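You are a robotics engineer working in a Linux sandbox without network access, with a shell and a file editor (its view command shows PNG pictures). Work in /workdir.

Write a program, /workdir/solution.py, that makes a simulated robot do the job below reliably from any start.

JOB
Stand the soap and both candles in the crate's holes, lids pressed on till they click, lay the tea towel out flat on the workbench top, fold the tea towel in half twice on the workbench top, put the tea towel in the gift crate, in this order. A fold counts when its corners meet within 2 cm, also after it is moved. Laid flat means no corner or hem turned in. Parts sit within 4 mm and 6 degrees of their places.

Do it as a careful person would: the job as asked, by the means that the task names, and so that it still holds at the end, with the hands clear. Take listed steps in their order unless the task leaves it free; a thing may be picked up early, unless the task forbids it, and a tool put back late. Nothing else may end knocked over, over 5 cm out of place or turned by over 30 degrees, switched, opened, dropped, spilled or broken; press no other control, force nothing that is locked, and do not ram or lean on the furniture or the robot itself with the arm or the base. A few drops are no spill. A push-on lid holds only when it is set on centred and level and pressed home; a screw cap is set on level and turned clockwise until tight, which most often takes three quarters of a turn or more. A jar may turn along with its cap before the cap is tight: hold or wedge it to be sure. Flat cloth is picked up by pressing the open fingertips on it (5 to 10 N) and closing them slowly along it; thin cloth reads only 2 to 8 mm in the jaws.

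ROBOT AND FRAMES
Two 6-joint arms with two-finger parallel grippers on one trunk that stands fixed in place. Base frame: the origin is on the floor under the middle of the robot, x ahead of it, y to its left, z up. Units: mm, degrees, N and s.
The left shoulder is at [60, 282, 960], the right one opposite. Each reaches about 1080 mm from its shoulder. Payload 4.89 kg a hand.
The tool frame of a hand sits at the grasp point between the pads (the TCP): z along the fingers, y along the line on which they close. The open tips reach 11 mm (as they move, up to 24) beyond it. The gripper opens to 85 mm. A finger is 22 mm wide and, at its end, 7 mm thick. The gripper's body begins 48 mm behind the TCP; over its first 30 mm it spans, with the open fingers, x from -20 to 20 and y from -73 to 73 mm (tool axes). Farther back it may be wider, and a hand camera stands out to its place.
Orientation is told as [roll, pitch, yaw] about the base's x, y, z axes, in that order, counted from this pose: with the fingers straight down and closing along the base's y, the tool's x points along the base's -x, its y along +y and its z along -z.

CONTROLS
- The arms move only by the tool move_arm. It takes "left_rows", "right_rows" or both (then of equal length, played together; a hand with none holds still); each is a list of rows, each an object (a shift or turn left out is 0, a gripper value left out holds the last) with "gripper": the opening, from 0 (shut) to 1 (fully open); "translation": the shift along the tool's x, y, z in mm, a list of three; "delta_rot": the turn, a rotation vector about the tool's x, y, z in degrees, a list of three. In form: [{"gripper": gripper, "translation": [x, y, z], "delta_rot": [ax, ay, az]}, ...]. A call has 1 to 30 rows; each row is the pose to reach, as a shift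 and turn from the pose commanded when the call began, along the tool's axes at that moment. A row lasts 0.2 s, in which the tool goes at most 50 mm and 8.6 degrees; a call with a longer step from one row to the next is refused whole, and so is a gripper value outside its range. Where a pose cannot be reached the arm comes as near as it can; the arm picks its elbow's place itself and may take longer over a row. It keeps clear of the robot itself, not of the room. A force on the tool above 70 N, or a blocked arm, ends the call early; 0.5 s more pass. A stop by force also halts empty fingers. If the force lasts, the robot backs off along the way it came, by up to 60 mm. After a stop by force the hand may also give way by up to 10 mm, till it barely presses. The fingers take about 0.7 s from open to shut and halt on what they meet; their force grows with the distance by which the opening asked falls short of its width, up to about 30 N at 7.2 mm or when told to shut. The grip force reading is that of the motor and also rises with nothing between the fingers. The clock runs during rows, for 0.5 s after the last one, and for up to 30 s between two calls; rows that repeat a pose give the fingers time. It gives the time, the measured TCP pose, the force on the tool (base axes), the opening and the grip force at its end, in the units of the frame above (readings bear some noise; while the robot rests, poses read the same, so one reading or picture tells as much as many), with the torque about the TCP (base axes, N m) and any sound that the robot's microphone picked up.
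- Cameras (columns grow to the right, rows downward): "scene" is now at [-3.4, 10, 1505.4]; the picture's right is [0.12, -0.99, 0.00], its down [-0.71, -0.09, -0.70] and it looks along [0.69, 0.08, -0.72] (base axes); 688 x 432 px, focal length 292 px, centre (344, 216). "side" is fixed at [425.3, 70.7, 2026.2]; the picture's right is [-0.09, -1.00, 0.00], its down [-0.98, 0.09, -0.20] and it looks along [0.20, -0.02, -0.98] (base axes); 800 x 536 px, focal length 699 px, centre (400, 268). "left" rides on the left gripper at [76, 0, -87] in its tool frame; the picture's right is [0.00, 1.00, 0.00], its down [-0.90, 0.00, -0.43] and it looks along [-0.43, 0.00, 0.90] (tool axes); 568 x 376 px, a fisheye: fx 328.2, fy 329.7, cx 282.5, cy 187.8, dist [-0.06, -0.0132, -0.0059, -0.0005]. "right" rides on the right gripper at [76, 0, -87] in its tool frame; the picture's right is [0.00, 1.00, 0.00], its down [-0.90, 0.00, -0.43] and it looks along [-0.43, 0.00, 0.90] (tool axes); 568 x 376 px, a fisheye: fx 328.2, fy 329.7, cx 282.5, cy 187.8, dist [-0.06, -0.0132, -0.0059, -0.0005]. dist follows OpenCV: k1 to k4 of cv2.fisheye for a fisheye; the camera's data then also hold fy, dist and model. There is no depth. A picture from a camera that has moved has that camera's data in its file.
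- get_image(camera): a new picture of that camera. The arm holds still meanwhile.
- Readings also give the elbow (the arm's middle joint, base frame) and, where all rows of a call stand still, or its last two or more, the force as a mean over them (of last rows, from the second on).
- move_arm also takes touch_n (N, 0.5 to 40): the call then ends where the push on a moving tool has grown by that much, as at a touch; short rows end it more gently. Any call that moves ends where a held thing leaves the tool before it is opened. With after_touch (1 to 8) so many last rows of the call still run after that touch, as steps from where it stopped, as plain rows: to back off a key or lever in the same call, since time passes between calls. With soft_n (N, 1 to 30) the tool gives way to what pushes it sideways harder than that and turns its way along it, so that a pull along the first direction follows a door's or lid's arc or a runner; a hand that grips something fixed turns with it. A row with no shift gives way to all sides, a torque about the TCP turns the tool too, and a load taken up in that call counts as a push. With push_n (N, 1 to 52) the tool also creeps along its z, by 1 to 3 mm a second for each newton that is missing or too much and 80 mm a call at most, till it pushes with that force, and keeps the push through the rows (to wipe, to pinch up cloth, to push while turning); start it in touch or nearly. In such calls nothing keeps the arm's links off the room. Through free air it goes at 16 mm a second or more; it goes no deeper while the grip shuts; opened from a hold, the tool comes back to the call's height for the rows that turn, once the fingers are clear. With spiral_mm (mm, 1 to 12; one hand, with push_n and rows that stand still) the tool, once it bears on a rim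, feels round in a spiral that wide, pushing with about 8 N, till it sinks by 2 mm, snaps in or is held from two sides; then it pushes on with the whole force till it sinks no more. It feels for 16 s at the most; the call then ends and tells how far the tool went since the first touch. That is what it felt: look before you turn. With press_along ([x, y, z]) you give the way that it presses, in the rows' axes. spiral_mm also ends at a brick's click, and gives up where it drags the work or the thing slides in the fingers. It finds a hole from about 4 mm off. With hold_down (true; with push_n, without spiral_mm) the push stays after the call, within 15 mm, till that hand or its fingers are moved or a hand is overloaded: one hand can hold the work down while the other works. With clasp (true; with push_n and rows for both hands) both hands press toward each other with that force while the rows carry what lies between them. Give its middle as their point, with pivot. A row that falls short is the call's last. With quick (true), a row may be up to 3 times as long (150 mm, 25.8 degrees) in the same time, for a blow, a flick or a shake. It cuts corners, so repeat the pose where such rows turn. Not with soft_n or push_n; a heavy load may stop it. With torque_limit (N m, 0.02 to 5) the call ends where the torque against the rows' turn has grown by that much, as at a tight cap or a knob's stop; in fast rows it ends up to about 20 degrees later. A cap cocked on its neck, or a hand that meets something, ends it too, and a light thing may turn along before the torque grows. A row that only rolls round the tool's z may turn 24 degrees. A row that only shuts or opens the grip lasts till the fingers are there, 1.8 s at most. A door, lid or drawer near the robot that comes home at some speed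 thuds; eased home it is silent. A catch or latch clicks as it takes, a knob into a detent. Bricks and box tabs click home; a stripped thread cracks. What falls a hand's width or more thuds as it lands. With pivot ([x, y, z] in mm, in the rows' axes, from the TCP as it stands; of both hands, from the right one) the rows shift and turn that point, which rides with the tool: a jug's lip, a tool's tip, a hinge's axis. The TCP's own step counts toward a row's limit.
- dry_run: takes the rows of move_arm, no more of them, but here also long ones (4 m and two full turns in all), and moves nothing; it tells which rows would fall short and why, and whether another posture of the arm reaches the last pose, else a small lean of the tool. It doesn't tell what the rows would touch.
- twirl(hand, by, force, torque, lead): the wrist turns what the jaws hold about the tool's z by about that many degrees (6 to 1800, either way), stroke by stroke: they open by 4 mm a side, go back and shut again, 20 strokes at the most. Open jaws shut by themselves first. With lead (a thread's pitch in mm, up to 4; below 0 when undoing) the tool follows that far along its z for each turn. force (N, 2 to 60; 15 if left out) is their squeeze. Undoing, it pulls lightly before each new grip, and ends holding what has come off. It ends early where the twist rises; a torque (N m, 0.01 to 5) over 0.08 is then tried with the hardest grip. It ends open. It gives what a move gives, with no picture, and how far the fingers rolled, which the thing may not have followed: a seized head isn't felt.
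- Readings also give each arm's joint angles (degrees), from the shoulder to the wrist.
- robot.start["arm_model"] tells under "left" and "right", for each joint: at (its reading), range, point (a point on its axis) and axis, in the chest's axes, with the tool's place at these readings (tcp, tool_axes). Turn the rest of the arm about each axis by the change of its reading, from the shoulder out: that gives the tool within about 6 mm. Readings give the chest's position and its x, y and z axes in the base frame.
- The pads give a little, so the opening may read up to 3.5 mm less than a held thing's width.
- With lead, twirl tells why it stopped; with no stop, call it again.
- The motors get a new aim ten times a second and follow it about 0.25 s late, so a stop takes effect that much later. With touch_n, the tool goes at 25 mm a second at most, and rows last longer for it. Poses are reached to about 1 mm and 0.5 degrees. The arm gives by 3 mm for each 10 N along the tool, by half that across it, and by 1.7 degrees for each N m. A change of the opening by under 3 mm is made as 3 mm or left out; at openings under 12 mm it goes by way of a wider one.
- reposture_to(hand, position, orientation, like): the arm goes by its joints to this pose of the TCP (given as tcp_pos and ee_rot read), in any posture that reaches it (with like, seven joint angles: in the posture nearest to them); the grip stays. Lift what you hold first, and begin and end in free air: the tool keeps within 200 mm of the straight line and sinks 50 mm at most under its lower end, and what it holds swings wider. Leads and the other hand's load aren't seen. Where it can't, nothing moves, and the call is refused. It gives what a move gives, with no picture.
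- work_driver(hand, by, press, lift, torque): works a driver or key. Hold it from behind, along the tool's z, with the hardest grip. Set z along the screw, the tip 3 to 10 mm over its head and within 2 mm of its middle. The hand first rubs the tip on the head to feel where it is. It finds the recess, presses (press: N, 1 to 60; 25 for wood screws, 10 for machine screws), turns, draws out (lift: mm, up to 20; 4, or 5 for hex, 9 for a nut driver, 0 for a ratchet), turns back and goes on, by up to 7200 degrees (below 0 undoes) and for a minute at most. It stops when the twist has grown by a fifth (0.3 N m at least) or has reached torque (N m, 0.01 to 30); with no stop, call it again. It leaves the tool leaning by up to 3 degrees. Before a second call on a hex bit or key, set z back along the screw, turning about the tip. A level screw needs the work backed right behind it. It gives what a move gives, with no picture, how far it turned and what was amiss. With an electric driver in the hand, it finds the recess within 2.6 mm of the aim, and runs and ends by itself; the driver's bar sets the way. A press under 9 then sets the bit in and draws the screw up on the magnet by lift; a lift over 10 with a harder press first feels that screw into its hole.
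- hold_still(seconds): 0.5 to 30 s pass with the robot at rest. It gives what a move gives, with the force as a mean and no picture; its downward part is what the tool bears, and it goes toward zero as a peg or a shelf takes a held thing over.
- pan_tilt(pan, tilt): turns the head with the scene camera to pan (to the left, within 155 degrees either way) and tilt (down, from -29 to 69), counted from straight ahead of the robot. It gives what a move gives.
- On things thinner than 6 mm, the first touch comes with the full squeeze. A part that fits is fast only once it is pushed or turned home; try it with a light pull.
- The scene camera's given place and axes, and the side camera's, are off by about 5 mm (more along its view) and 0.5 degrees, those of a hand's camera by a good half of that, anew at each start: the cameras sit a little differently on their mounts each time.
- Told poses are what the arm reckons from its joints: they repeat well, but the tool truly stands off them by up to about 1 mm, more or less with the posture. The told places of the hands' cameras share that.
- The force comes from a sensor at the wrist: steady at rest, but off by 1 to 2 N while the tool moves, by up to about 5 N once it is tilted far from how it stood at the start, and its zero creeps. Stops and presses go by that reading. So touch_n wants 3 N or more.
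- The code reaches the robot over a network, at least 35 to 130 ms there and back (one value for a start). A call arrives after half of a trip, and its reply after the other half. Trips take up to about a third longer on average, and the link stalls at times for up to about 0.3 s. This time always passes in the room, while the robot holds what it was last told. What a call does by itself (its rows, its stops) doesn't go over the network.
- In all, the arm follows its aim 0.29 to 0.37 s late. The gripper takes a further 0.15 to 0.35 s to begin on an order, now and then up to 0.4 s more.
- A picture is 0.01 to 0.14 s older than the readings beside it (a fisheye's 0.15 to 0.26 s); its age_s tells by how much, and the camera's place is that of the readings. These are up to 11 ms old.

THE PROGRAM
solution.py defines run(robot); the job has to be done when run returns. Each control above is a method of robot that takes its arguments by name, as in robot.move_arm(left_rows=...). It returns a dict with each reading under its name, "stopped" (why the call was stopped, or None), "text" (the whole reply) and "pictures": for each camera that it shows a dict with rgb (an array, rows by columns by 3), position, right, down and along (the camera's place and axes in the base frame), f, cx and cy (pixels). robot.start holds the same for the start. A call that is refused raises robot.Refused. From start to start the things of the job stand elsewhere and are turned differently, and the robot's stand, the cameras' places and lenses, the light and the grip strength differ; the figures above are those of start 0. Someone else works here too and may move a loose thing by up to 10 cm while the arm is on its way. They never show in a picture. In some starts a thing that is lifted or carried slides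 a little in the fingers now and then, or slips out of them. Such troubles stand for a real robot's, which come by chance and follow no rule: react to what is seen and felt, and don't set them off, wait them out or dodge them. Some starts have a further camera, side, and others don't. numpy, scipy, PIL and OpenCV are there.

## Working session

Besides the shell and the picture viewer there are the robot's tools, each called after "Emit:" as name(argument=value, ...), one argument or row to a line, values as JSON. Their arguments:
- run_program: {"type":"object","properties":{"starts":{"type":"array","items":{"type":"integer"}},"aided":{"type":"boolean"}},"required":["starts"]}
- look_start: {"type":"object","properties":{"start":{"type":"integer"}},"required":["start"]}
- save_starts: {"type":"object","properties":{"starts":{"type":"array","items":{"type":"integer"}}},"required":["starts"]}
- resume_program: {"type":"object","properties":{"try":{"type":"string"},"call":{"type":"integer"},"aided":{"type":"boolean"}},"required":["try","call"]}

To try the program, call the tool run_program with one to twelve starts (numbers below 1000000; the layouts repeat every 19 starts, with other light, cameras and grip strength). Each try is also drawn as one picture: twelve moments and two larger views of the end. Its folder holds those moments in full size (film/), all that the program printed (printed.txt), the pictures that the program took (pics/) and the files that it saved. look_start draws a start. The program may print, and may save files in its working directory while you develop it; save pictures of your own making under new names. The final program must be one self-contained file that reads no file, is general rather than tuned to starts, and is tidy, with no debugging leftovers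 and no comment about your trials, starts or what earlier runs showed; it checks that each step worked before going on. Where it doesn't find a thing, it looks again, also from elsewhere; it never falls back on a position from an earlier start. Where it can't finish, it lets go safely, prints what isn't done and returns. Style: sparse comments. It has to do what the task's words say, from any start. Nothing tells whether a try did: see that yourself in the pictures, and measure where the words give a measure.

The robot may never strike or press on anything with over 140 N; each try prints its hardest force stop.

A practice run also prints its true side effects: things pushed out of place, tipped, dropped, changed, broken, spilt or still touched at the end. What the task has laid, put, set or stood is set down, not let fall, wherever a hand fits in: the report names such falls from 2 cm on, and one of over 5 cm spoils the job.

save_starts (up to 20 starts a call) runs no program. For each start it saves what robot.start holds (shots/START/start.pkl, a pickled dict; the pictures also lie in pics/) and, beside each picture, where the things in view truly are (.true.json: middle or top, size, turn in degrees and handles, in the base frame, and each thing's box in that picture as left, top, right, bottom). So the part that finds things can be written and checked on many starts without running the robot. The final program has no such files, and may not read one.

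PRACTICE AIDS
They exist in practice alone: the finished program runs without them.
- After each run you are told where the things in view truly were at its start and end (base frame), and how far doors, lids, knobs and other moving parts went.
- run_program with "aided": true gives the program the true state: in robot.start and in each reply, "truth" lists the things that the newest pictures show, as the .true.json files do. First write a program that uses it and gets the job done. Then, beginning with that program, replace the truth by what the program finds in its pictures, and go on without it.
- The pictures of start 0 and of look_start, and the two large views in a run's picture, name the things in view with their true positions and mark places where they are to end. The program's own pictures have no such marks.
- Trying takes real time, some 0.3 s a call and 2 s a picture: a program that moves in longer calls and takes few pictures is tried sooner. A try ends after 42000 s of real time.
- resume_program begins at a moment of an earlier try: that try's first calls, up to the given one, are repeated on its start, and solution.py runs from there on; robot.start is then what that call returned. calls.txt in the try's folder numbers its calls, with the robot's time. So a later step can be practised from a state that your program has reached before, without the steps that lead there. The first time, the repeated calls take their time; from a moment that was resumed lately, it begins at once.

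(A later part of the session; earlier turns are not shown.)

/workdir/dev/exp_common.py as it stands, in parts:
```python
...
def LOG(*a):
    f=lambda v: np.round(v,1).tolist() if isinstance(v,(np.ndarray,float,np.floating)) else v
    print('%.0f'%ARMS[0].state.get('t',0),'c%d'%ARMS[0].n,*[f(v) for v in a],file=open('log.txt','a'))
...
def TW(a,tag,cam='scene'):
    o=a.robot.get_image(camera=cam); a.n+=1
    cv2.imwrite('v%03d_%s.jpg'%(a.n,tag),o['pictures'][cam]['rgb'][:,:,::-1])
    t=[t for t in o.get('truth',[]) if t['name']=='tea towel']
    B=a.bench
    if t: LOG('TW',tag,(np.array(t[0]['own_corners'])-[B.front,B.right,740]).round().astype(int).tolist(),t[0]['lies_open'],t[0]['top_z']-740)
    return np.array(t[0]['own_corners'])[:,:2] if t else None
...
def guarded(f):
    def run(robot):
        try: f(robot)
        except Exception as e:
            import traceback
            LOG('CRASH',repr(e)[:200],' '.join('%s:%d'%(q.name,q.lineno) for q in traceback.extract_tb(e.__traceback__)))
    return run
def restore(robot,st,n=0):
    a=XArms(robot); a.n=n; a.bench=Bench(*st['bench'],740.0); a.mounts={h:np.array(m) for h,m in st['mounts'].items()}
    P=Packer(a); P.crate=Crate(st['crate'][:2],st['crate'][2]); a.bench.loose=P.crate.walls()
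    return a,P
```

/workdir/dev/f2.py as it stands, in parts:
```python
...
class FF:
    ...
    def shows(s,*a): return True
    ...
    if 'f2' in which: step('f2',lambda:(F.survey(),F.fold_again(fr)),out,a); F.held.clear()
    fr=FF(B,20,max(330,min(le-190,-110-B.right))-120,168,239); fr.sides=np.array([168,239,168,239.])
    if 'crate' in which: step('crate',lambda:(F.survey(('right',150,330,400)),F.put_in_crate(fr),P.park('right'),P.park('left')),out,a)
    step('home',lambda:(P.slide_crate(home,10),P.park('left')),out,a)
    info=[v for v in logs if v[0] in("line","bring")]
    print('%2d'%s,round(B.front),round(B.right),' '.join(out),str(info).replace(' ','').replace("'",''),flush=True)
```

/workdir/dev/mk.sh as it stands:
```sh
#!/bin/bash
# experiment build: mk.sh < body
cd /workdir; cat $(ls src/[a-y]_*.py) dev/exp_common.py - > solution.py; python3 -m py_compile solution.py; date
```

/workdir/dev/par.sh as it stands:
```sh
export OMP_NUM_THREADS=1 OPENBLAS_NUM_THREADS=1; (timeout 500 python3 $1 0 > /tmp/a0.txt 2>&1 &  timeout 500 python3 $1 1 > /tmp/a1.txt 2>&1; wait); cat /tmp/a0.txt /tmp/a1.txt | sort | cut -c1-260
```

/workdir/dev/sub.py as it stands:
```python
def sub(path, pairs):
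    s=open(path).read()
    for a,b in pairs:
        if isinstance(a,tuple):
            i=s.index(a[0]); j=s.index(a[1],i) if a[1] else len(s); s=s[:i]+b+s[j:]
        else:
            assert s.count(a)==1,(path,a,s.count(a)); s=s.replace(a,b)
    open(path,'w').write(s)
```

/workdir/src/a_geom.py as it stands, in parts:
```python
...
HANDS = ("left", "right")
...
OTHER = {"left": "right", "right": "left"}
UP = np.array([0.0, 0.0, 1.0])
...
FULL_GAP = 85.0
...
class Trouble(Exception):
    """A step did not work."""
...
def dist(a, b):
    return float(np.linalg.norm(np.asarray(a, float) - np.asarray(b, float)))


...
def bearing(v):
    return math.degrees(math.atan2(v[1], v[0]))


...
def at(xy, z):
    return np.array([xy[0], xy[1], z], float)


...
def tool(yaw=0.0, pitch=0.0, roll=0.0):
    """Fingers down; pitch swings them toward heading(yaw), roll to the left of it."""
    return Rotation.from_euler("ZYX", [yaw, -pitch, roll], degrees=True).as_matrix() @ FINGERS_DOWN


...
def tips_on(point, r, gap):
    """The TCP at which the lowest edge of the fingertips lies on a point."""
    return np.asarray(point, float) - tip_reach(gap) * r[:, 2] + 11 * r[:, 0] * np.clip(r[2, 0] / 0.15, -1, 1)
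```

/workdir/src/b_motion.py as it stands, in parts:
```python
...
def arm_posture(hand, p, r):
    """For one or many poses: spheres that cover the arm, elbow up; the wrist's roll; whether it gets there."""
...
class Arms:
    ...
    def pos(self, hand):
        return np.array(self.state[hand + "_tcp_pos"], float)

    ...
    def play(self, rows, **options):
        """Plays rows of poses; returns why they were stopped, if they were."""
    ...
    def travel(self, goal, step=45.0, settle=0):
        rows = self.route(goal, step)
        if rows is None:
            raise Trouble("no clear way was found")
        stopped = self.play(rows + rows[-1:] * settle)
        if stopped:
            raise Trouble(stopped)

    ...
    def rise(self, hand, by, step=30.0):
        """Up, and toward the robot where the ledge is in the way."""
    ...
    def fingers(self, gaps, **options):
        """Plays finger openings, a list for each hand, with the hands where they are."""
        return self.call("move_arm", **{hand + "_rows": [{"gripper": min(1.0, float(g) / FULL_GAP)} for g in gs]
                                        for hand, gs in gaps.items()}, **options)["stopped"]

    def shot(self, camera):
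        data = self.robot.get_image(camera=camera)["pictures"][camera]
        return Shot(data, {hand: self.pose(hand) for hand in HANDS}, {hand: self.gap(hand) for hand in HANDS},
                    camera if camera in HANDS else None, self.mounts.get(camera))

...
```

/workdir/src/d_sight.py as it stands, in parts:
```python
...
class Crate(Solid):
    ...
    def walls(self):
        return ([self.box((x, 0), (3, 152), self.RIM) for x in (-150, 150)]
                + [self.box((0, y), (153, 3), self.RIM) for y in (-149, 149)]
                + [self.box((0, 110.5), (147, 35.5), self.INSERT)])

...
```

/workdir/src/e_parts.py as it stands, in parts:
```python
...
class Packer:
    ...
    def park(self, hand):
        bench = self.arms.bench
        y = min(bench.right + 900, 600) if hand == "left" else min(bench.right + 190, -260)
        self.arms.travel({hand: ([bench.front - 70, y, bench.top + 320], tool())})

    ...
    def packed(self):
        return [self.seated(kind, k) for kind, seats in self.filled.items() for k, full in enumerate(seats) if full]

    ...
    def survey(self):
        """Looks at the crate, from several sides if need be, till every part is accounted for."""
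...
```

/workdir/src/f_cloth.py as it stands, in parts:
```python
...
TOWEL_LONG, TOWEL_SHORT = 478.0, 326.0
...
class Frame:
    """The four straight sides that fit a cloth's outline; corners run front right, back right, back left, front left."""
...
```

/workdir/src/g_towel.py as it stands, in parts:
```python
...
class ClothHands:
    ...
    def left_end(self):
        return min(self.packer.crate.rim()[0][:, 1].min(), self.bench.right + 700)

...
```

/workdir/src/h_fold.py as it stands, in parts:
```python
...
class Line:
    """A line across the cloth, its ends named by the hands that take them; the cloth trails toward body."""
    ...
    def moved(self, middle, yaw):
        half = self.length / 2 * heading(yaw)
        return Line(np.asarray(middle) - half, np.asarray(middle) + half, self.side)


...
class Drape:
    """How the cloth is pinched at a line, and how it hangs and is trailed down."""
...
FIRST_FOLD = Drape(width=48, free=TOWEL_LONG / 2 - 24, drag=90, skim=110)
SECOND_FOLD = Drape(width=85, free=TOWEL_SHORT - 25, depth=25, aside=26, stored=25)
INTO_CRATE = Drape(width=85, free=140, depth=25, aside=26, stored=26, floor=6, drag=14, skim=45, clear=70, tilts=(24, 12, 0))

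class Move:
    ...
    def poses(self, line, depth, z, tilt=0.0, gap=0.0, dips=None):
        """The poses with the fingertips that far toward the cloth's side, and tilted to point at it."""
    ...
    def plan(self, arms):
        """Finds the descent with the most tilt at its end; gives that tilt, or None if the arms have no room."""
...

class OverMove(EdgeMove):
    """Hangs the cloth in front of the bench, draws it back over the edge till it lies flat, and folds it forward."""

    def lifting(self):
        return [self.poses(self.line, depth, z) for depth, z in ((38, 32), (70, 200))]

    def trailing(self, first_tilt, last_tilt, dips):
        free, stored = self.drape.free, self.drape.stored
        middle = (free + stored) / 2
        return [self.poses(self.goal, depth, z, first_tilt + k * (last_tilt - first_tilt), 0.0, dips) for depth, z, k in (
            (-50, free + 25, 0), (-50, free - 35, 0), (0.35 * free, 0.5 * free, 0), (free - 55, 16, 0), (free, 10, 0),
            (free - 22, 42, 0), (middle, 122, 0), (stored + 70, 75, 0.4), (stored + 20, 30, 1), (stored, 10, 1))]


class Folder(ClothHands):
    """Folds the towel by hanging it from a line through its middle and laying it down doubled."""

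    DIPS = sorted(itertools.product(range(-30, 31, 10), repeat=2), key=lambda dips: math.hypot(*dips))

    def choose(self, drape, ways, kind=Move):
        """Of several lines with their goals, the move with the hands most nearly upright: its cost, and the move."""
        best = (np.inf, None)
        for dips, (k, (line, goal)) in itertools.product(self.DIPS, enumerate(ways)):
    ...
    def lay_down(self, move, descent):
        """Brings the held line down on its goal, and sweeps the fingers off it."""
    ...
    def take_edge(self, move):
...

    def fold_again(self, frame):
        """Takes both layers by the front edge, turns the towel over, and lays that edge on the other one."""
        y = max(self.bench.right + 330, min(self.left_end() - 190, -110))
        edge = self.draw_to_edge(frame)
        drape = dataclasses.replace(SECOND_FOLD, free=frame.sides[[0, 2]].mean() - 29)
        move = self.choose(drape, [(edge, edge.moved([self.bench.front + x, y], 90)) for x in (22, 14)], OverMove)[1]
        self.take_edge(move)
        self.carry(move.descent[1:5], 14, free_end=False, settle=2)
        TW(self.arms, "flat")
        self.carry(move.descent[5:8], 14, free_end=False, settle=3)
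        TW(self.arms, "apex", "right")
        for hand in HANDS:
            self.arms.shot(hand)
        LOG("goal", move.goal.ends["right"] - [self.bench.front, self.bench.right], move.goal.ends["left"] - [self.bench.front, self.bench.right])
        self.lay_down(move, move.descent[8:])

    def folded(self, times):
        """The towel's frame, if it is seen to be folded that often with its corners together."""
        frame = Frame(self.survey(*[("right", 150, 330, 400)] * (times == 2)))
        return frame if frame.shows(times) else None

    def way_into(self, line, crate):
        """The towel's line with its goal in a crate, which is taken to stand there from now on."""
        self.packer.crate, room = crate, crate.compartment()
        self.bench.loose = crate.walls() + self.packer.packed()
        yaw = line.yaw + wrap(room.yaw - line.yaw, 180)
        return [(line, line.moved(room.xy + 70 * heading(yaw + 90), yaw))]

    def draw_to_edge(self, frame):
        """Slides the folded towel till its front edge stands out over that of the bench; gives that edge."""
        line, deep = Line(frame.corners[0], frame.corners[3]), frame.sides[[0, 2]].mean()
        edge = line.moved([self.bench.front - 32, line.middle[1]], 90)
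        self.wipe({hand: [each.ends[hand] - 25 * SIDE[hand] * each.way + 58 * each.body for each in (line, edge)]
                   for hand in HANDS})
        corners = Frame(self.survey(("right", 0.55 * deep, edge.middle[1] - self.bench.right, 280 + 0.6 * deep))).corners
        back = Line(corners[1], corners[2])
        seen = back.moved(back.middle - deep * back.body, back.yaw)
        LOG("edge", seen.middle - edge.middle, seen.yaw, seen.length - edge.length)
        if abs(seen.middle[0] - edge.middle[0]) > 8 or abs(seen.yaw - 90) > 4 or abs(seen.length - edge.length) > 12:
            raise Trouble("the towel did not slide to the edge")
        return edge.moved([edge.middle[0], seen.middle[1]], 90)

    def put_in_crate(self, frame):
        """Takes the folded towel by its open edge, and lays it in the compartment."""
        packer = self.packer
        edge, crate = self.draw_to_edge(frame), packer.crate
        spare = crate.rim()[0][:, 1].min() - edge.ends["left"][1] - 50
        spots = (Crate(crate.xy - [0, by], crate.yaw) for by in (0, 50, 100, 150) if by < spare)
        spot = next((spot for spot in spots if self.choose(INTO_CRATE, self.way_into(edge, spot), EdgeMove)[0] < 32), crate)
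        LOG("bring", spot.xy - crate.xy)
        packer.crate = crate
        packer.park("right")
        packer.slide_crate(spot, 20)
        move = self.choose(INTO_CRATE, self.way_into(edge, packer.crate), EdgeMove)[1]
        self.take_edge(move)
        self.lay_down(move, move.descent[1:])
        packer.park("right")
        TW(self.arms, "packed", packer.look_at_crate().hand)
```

View /workdir/viz/m.png

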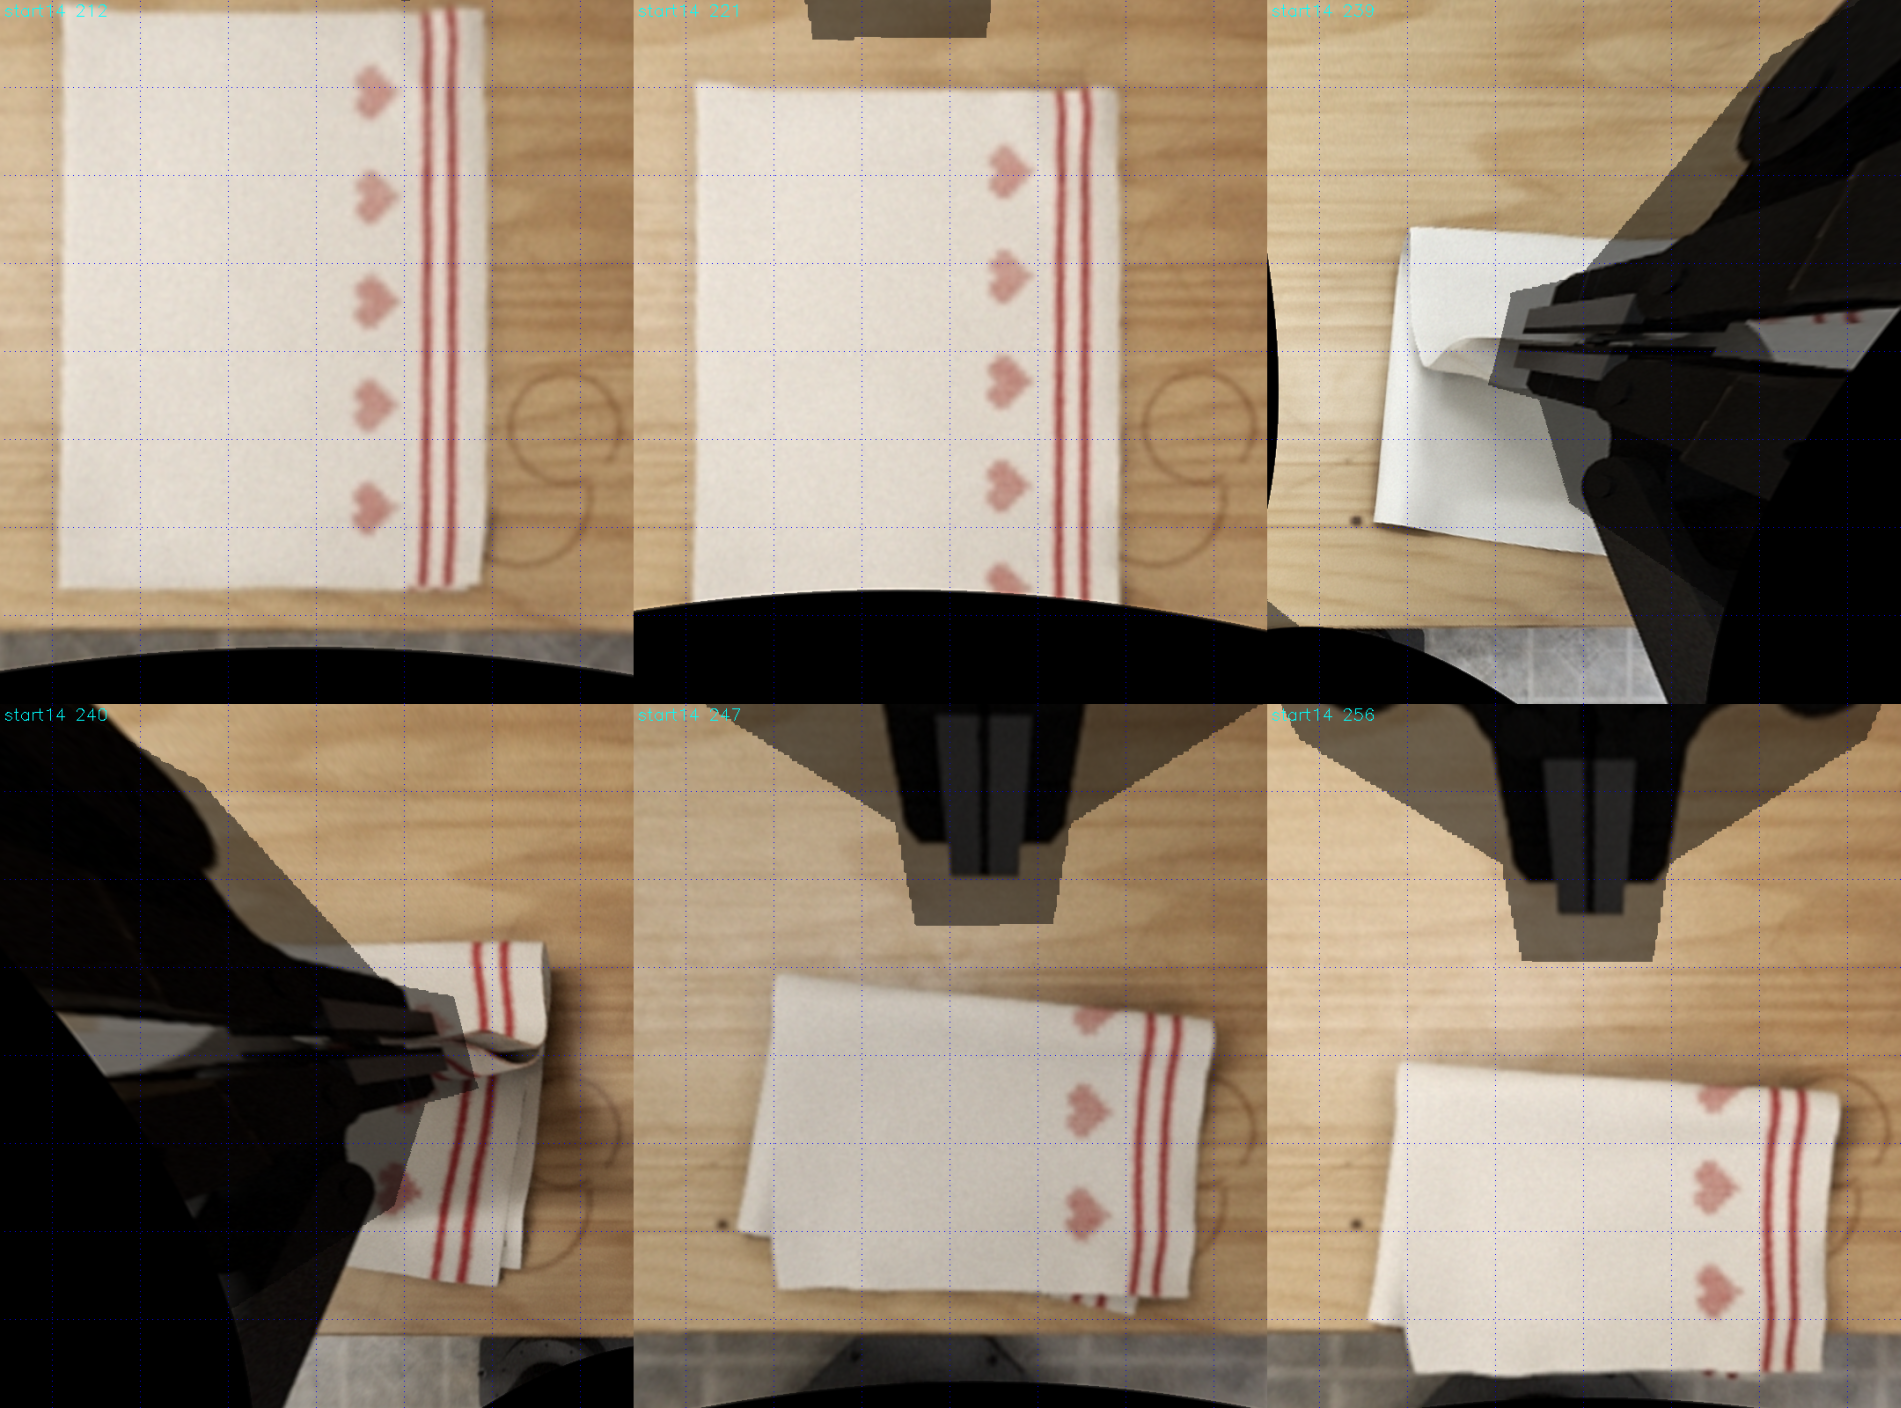

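```bash
cd /workdir/runs/049_start14; python3 - <<'EOF'
import cv2,numpy as np
a=cv2.resize(cv2.imread('v236_flat.jpg')[170:320,330:510],(900,750),interpolation=cv2.INTER_CUBIC)
b=cv2.resize(cv2.imread('v233_hung.jpg')[60:360,180:540],(900,750),interpolation=cv2.INTER_CUBIC)
cv2.imwrite('/workdir/viz/m.png',np.hstack([a,b]))
EOF
```

```text
(no output)
```

View /workdir/viz/m.png

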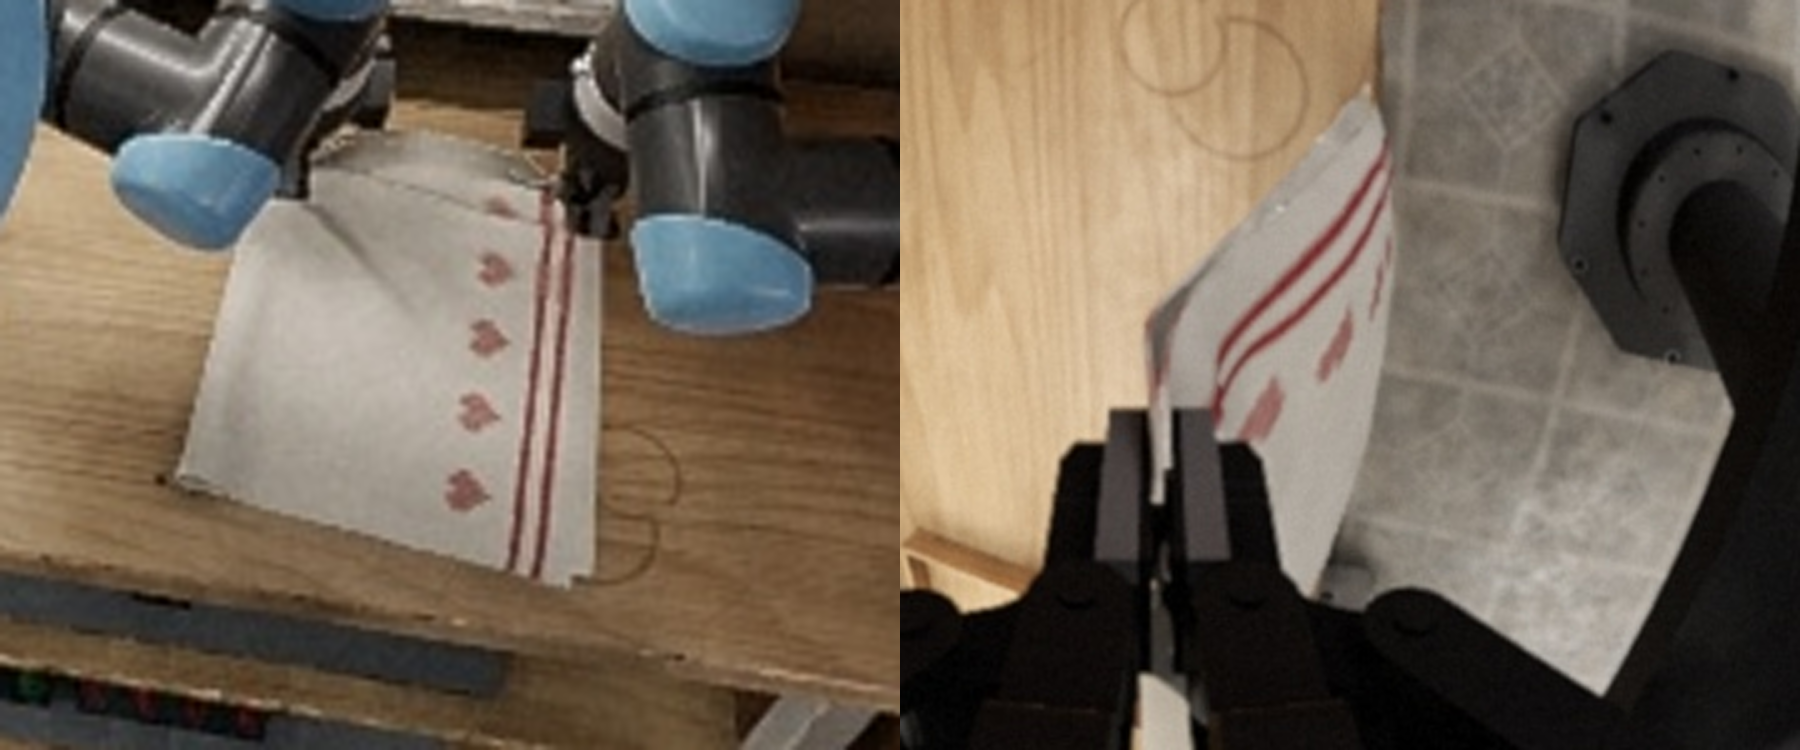

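```bash
cd /workdir; cp src/h_fold.py dev/h_fold_049.py; cd dev; python3 - <<'EOF'
from sub import sub
p='/workdir/src/h_fold.py'
sub(p,[
('SECOND_FOLD = Drape(width=85, free=TOWEL_SHORT - 25, depth=25, aside=26, stored=25)\n','SECOND_FOLD = Drape(width=85, free=TOWEL_SHORT - 25, depth=25, aside=26, stored=21, tilts=(20, 10, 0, -10, -20))\n'),
(('class OverMove(EdgeMove):','class Folder('),'''class OverMove(EdgeMove):
    """Takes that edge over to the opposite one, on a path that leaves the lower half where it lies."""

    def lifting(self):
        return [self.poses(self.line, 42, 26)]

    def trailing(self, first_tilt, last_tilt, dips):
        stored, middle = self.drape.stored, dist(self.line.middle, self.goal.middle) / 2
        return [self.poses(self.goal, depth, z, last_tilt - k * first_tilt, 0.0, dips) for depth, z, k in (
            (middle, middle - 42, 1), (stored + 70, 75, 0.6), (stored + 20, 30, 0), (stored, 10, 0))]


'''),
(('    def fold_again(self, frame):','    def folded(self, times):'),'''    def fold_again(self, frame):
        """Takes both layers by the front edge, and lays that on the back edge."""
        edge, back = self.draw_to_edge(frame)
        move = self.choose(SECOND_FOLD, [(edge, back)], OverMove)[1]
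        self.take_edge(move)
        for hand in HANDS:
            self.arms.shot(hand)
        LOG("goal", move.goal.ends["right"] - [self.bench.front, self.bench.right], move.goal.ends["left"] - [self.bench.front, self.bench.right])
        self.lay_down(move, move.descent[1:])

    def turn_round(self, frame):
        """Spins the folded towel under the open fingertips, so that its open edge comes to the front."""
        arms, bench, middle = self.arms, self.bench, frame.corners.mean(0)
        y = max(bench.right + 330, min(self.left_end() - 190, -110))
        turns = np.linspace(0, 1, 5)
        spots = [middle, *[(bench.front + 165, y)] * len(turns), (bench.front + 120, y)]
        yaw = bearing(frame.middle(2) - frame.middle(0)) - 90
        for hand, start, way in itertools.product(("right", "left"), (0, 180, 90, -90), (1, -1)):
            self.packer.park(OTHER[hand])
            path = [{hand: (tips_on(at(xy, bench.top + 4), r, FULL_GAP), r, FULL_GAP)} for xy, k in zip(spots, (0, *turns, 1))
                    for r in [tool(yaw + start + k * (180 * way - yaw))]]
            spins = [arm_posture(hand, *step[hand][:2])[2] for step in path]
            if min(map(arms.clearance, path)) > 10 and abs(np.diff(spins)).max() < 90:
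                break
        else:
            raise Trouble("there is no room to turn the towel")
        p, r, _ = path[0][hand]
        LOG("turn", hand, start, way)
        arms.travel({hand: (p + 50 * UP, r, FULL_GAP)}, settle=3)
        arms.move({hand: (p + 4 * UP, r)}, step=15)
        arms.fingers({hand: [FULL_GAP] * 5}, push_n=8)
        for step in path[1:]:
            rows = arms.plan([{hand: (at(step[hand][0], arms.pos(hand)[2]), step[hand][1])}], 6, 4)
            arms.play(rows + rows[-1:], push_n=8)
            TW(arms, "turning", hand)
        arms.rise(hand, 45, 15)

'''),
('        return edge.moved([edge.middle[0], seen.middle[1]], 90)','        return edge.moved([edge.middle[0], seen.middle[1]], 90), Line(*edge.moved(back.middle, back.yaw).ends.values(), -1)'),
('edge, crate = self.draw_to_edge(frame), packer.crate','edge, crate = self.draw_to_edge(frame)[0], packer.crate'),
])
sub('/workdir/dev/f2.py',[
("    fr=FF(B,20,max(330","    fr=FF(B,133,float(os.environ.get('Y',500))-239,168,239)\n    if 'turn' in which: step('turn',lambda:(F.survey(),F.turn_round(fr)),out,a)\n    fr=FF(B,36,max(330"),
('in("line","bring")','in("line","bring","turn")'),
])
EOF
cd ..; STEPS=f2,turn bash dev/par.sh dev/f2.py
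```

```text
 0 568 -530 room 18(0s) f2 23(7s) turn 40(0s) home 18(0s) [(line,90,(0,0),(0,0),(0,-10,(0,0))),(turn,right,0,1)]
 1 518 -380 room 18(1s) f2 20(7s) turn 40(0s) home 18(1s) [(line,90,(0,0),(0,0),(0,-10,(0,0))),(turn,right,0,1)]
 2 418 -580 room 17(1s) f2 14(2s) turn 38(0s) home 17(1s) [(line,90,(0,0),(-20,30),(0,-10,(-20,20))),(turn,right,0,1)]
 3 468 -480 room 31(0s) f2 23(7s) turn 40(0s) home 31(0s) [(line,90,(0,0),(0,0),(0,-10,(0,0))),(turn,right,0,1)]
 4 518 -480 room 83(0s) f2 23(7s) turn 40(0s) home 21(0s) [(line,90,(0,0),(0,0),(0,-10,(0,0))),(turn,right,0,1)]
 5 518 -480 room 33(1s) f2 23(7s) turn 40(0s) home 33(1s) [(line,90,(0,0),(0,0),(0,-10,(0,0))),(turn,right,0,1)]
 6 418 -430 room 18(0s) f2 23(6s) turn 40(0s) home 18(0s) [(line,90,(0,0),(0,0),(0,-10,(0,0))),(turn,right,0,1)]
 7 418 -530 room 18(0s) f2 23(3s) turn 38(0s) home 18(0s) [(line,90,(0,0),(-10,20),(0,-10,(-10,20))),(turn,right,0,1)]
 8 518 -480 room 17(0s) f2 23(7s) turn 40(0s) home 17(0s) [(line,90,(0,0),(0,0),(0,-10,(0,0))),(turn,right,0,1)]
 9 468 -480 room 18(1s) f2 23(7s) turn 40(0s) home 18(1s) [(line,90,(0,0),(0,0),(0,-10,(0,0))),(turn,right,0,1)]
10 418 -480 room 84(0s) f2 23(4s) turn 40(0s) home 31(0s) [(line,90,(0,0),(0,0),(0,-10,(0,0))),(turn,right,0,1)]
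11 468 -380 room 18(0s) f2 17(7s) turn 40(0s) home 13(0s) [(line,90,(0,0),(0,0),(0,-10,(0,0))),(turn,right,0,1)]
12 418 -480 room 18(0s) f2 23(4s) turn 40(0s) home 18(0s) [(line,90,(0,0),(0,0),(0,-10,(0,0))),(turn,right,0,1)]
13 418 -380 room 18(0s) f2 20(7s) turn 40(0s) home 18(0s) [(line,90,(0,0),(0,0),(0,-10,(0,0))),(turn,right,0,1)]
14 418 -430 room 18(0s) f2 23(6s) turn 40(0s) home 18(0s) [(line,90,(0,0),(0,0),(0,-10,(0,0))),(turn,right,0,1)]
15 468 -480 room 18(1s) f2 23(7s) turn 40(0s) home 18(1s) [(line,90,(0,0),(0,0),(0,-10,(0,0))),(turn,right,0,1)]
16 568 -480 room 83(0s) f2 23(7s) turn 40(0s) home 31(0s) [(line,90,(0,0),(0,0),(0,-10,(0,0))),(turn,right,0,1)]
17 468 -530 room 18(0s) f2 23(4s) turn 40(0s) home 18(0s) [(line,90,(0,0),(0,0),(0,-10,(0,0))),(turn,right,0,1)]
18 418 -530 room 52(1s) f2 23(3s) turn 38(0s) home 52(1s) [(line,90,(0,0),(-10,20),(0,-10,(-10,20))),(turn,right,0,1)]
```

```bash
cd /workdir; cat > /tmp/body.py <<'EOF'
ST={'bench':(420.0,-428.0),'crate':[618.4,365.1,90.4],'mounts':{'left':[0.38,3.2,6.0,0.07,0.13,-0.08],'right':[-1.59,0.73,-0.17,-0.16,0.17,0.13]}}
def main(robot):
    a,P=restore(robot,ST,209)
    for k in P.filled: P.filled[k]=[True]*len(P.filled[k])
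    a.bench.loose=P.crate.walls()+P.packed()
    F=Folder(a,P)
    fr=Frame(F.survey()); LOG(fr.shows(1))
    F.fold_again(fr)
    fr=Frame(F.survey(("right",200,370,400))); LOG(fr.shows(2))
    F.turn_round(fr)
    fr=Frame(F.survey(("right",120,330,400))); LOG(fr.shows(2))
    F.put_in_crate(fr)
run=guarded(main)
EOF
bash dev/mk.sh < /tmp/body.py
cat > dev/vs.sh <<'EOF'
#!/bin/bash
# vs.sh run [pattern] -> montage of the TW pictures
cd /workdir/runs/$1; python3 - "$2" <<'PY'
import cv2,numpy as np,glob,sys,re
n=[x for x in sorted(glob.glob('v*.jpg'),key=lambda x:int(re.findall(r'\d+',x)[0])) if re.search(sys.argv[1],x)]
im=[cv2.putText(cv2.resize(cv2.imread(x),(480,318)),x[:-4],(5,20),0,0.7,(0,255,0),2) for x in n][-20:]
while len(im)%4: im.append(im[0]*0)
cv2.imwrite('/workdir/viz/m.png',np.vstack([np.hstack(im[i:i+4]) for i in range(0,len(im),4)]))
PY
EOF
```

```text
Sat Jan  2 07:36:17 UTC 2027
```

Emit:
resume_program(
  try="032_start14",
  call=209,
  aided=true,
)

```text
start 14: the program ran to its end; ended at 674 s after 87 calls; force stops 0; side effects: none; picture: runs/050_start14/film.png
truly, at the start (base frame, mm): green potted candle middle [626.0, 171.0, 770.0], turned 86.0 degrees; green potted candle middle [638.0, 354.0, 770.0], turned 86.0 degrees; purple soap bar middle [659.0, 261.0, 770.0], turned 94.0 degrees; wooden candle lid middle [724.0, 186.0, 756.0], turned 86.0 degrees; wooden candle lid middle [734.0, 326.0, 756.0], turned 86.0 degrees; tea towel middle [684.0, -299.0, 765.0], its own corners [[678.0, -331.0, 741.0], [769.0, -223.0, 741.0], [653.0, -237.0, 763.0], [548.0, -383.0, 741.0]], 18% lying open; workbench top top [648.0, 160.0, 740.0], turned -90.0 degrees; gift crate top [679.0, 259.0, 746.0], turned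 86.0 degrees; ribbon rack leaflet middle [851.0, -60.0, 991.0], turned -90.0 degrees; gift crate middle [644.0, 262.0, 756.0], turned 86.0 degrees; candle pyramid leaflet middle [851.0, 380.0, 991.0], turned -90.0 degrees
truly, at the end (base frame, mm): green potted candle middle [509.0, 266.0, 770.0], turned 90.0 degrees; green potted candle middle [507.0, 461.0, 770.0], turned 105.0 degrees; purple soap bar middle [508.0, 362.0, 770.0], turned 90.0 degrees; wooden candle lid middle [509.0, 266.0, 797.0], turned 90.0 degrees; wooden candle lid middle [507.0, 461.0, 797.0], turned 89.0 degrees; tea towel middle [680.0, 378.0, 756.0], its own corners [[577.0, 479.0, 747.0], [575.0, 478.0, 752.0], [635.0, 469.0, 747.0], [593.0, 480.0, 747.0]], 28% lying open; workbench top top [648.0, 160.0, 740.0], turned -90.0 degrees; gift crate top [653.0, 364.0, 746.0], turned 90.0 degrees; gift crate middle [618.0, 364.0, 756.0], turned 90.0 degrees; candle pyramid leaflet middle [851.0, 380.0, 991.0], turned -90.0 degrees; yellow baby t-shirt middle [678.0, 650.0, 763.0], its own corners (two of the hem, then the upper outer ends) [[734.0, 601.0, 775.0], [582.0, 600.0, 742.0], [664.0, 746.0, 741.0], [753.0, 618.0, 767.0]], the middle of its top edge [745.0, 605.0, 742.0], 25% lying open
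```

```bash
cd /workdir; cut -c1-200 runs/050_start14/log.txt; bash dev/vs.sh 050_start14 'survey|hung|down|turning|packed'
```

```text
470 c213 TW survey [[19, 257, 6], [15, 263, 1], [342, 257, 1], [343, 256, 3]] 0.5 11.0
470 c213 frame [14.1, 252.9] [329.6, 240.5, 328.0, 242.9] skew 1.6 stray 5.6 blunt 6.4
470 c213 True
480 c217 wiped [[1.2, -0.6, 2.0], [0.9, 0.3, 2.1]] [[2.0, -0.0, 6.0], [1.0, -1.0, 5.0]]
487 c222 TW survey [[-27, 258, 2], [-27, 263, -9], [297, 256, 1], [297, 255, 3]] 0.5 11.0
487 c222 edge [2.6, 1.3] 89.5 -3.2
487 c222 line 90 (0, 0) (0, 0) (0, -10, (0, 0))
499 c226 TW over [[-27, 258, 2], [-27, 263, -9], [297, 256, 1], [297, 255, 3]] 0.5 11.0
511 c229 TW stood [[12, 272, 37], [2, 271, 36], [297, 256, 1], [297, 255, 3]] 0.5 41.0
519 c231 TW pinch [[10, 270, 37], [8, 271, 34], [290, 258, 1], [292, 259, 3]] 0.5 39.0
524 c233 TW hung [[129, 269, 150], [129, 269, 145], [290, 258, 1], [292, 259, 3]] 0.3 151.0
524 c233 [2.8, 2.8]
524 c235 goal [298.4, 251.4] [300.5, 494.3]
528 c237 TW down [[274, 265, 38], [274, 267, 34], [293, 258, 1], [296, 257, 3]] 0.2 38.0
544 c243 TW survey [[311, 259, 1], [300, 258, 9], [294, 257, 1], [297, 257, 3]] 0.3 18.0
544 c243 frame [144.8, 250.1] [168.1, 241.1, 171.5, 244.7] skew 4.0 stray 3.9 blunt 5.1
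544 c243 True
545 c244 turn right 0 1
554 c249 TW turning [[249, 221, 1], [237, 220, 9], [231, 220, 1], [234, 219, 3]] 0.3 18.0
558 c251 TW turning [[301, 303, 1], [294, 295, 9], [290, 291, 1], [292, 292, 3]] 0.3 18.0
561 c253 TW turning [[281, 409, 1], [281, 398, 9], [281, 392, 1], [281, 394, 3]] 0.3 18.0
565 c255 TW turning [[192, 468, 1], [200, 460, 9], [204, 456, 1], [203, 458, 3]] 0.3 18.0
568 c257 TW turning [[87, 446, 1], [98, 446, 9], [104, 447, 1], [101, 447, 3]] 0.3 19.0
571 c259 TW turning [[41, 444, 1], [52, 444, 9], [58, 445, 1], [56, 445, 3]] 0.3 18.0
579 c264 TW survey [[40, 444, 1], [50, 444, 9], [57, 445, 1], [55, 445, 3]] 0.3 18.0
579 c264 frame [37.8, 209.2] [172.6, 242.9, 170.2, 241.3] skew 1.2 stray 3.9 blunt 5.2
579 c264 True
590 c268 wiped [[1.4, 0.1, 4.4], [0.7, -0.4, 3.0]] [[2.0, 0.0, 5.0], [1.0, 1.0, 5.0]]
598 c273 TW survey [[-26, 443, -9], [-24, 444, 6], [-14, 445, 1], [-17, 445, 3]] 0.3 18.0
598 c273 edge [0.3, -0.2] 90.8 3.4
598 c273 bring [0.0, 0.0]
606 c276 slide [-0.1, -0.0] -0.0
606 c276 line 90 (0, 0) (0, 0) (36, 0, (0, 0))
616 c280 TW over [[-26, 443, -9], [-24, 444, 6], [-14, 445, 1], [-17, 445, 3]] 0.3 18.0
629 c283 TW stood [[1, 439, 38], [3, 440, 36], [-14, 443, 1], [-6, 443, 18]] 0.2 41.0
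640 c285 TW pinch [[9, 439, 37], [12, 438, 39], [-14, 445, 4], [2, 442, 17]] 0.2 39.0
653 c288 TW hung [[327, 903, 229], [325, 902, 234], [218, 897, 8], [339, 907, 212]] 0.2 234.0
653 c288 [3.2, 2.3]
658 c290 TW down [[188, 903, 44], [190, 902, 48], [214, 897, 7], [188, 906, 22]] 0.3 48.0
674 c296 TW packed [[157, 907, 7], [155, 906, 12], [215, 897, 7], [173, 908, 7]] 0.3 45.0
```

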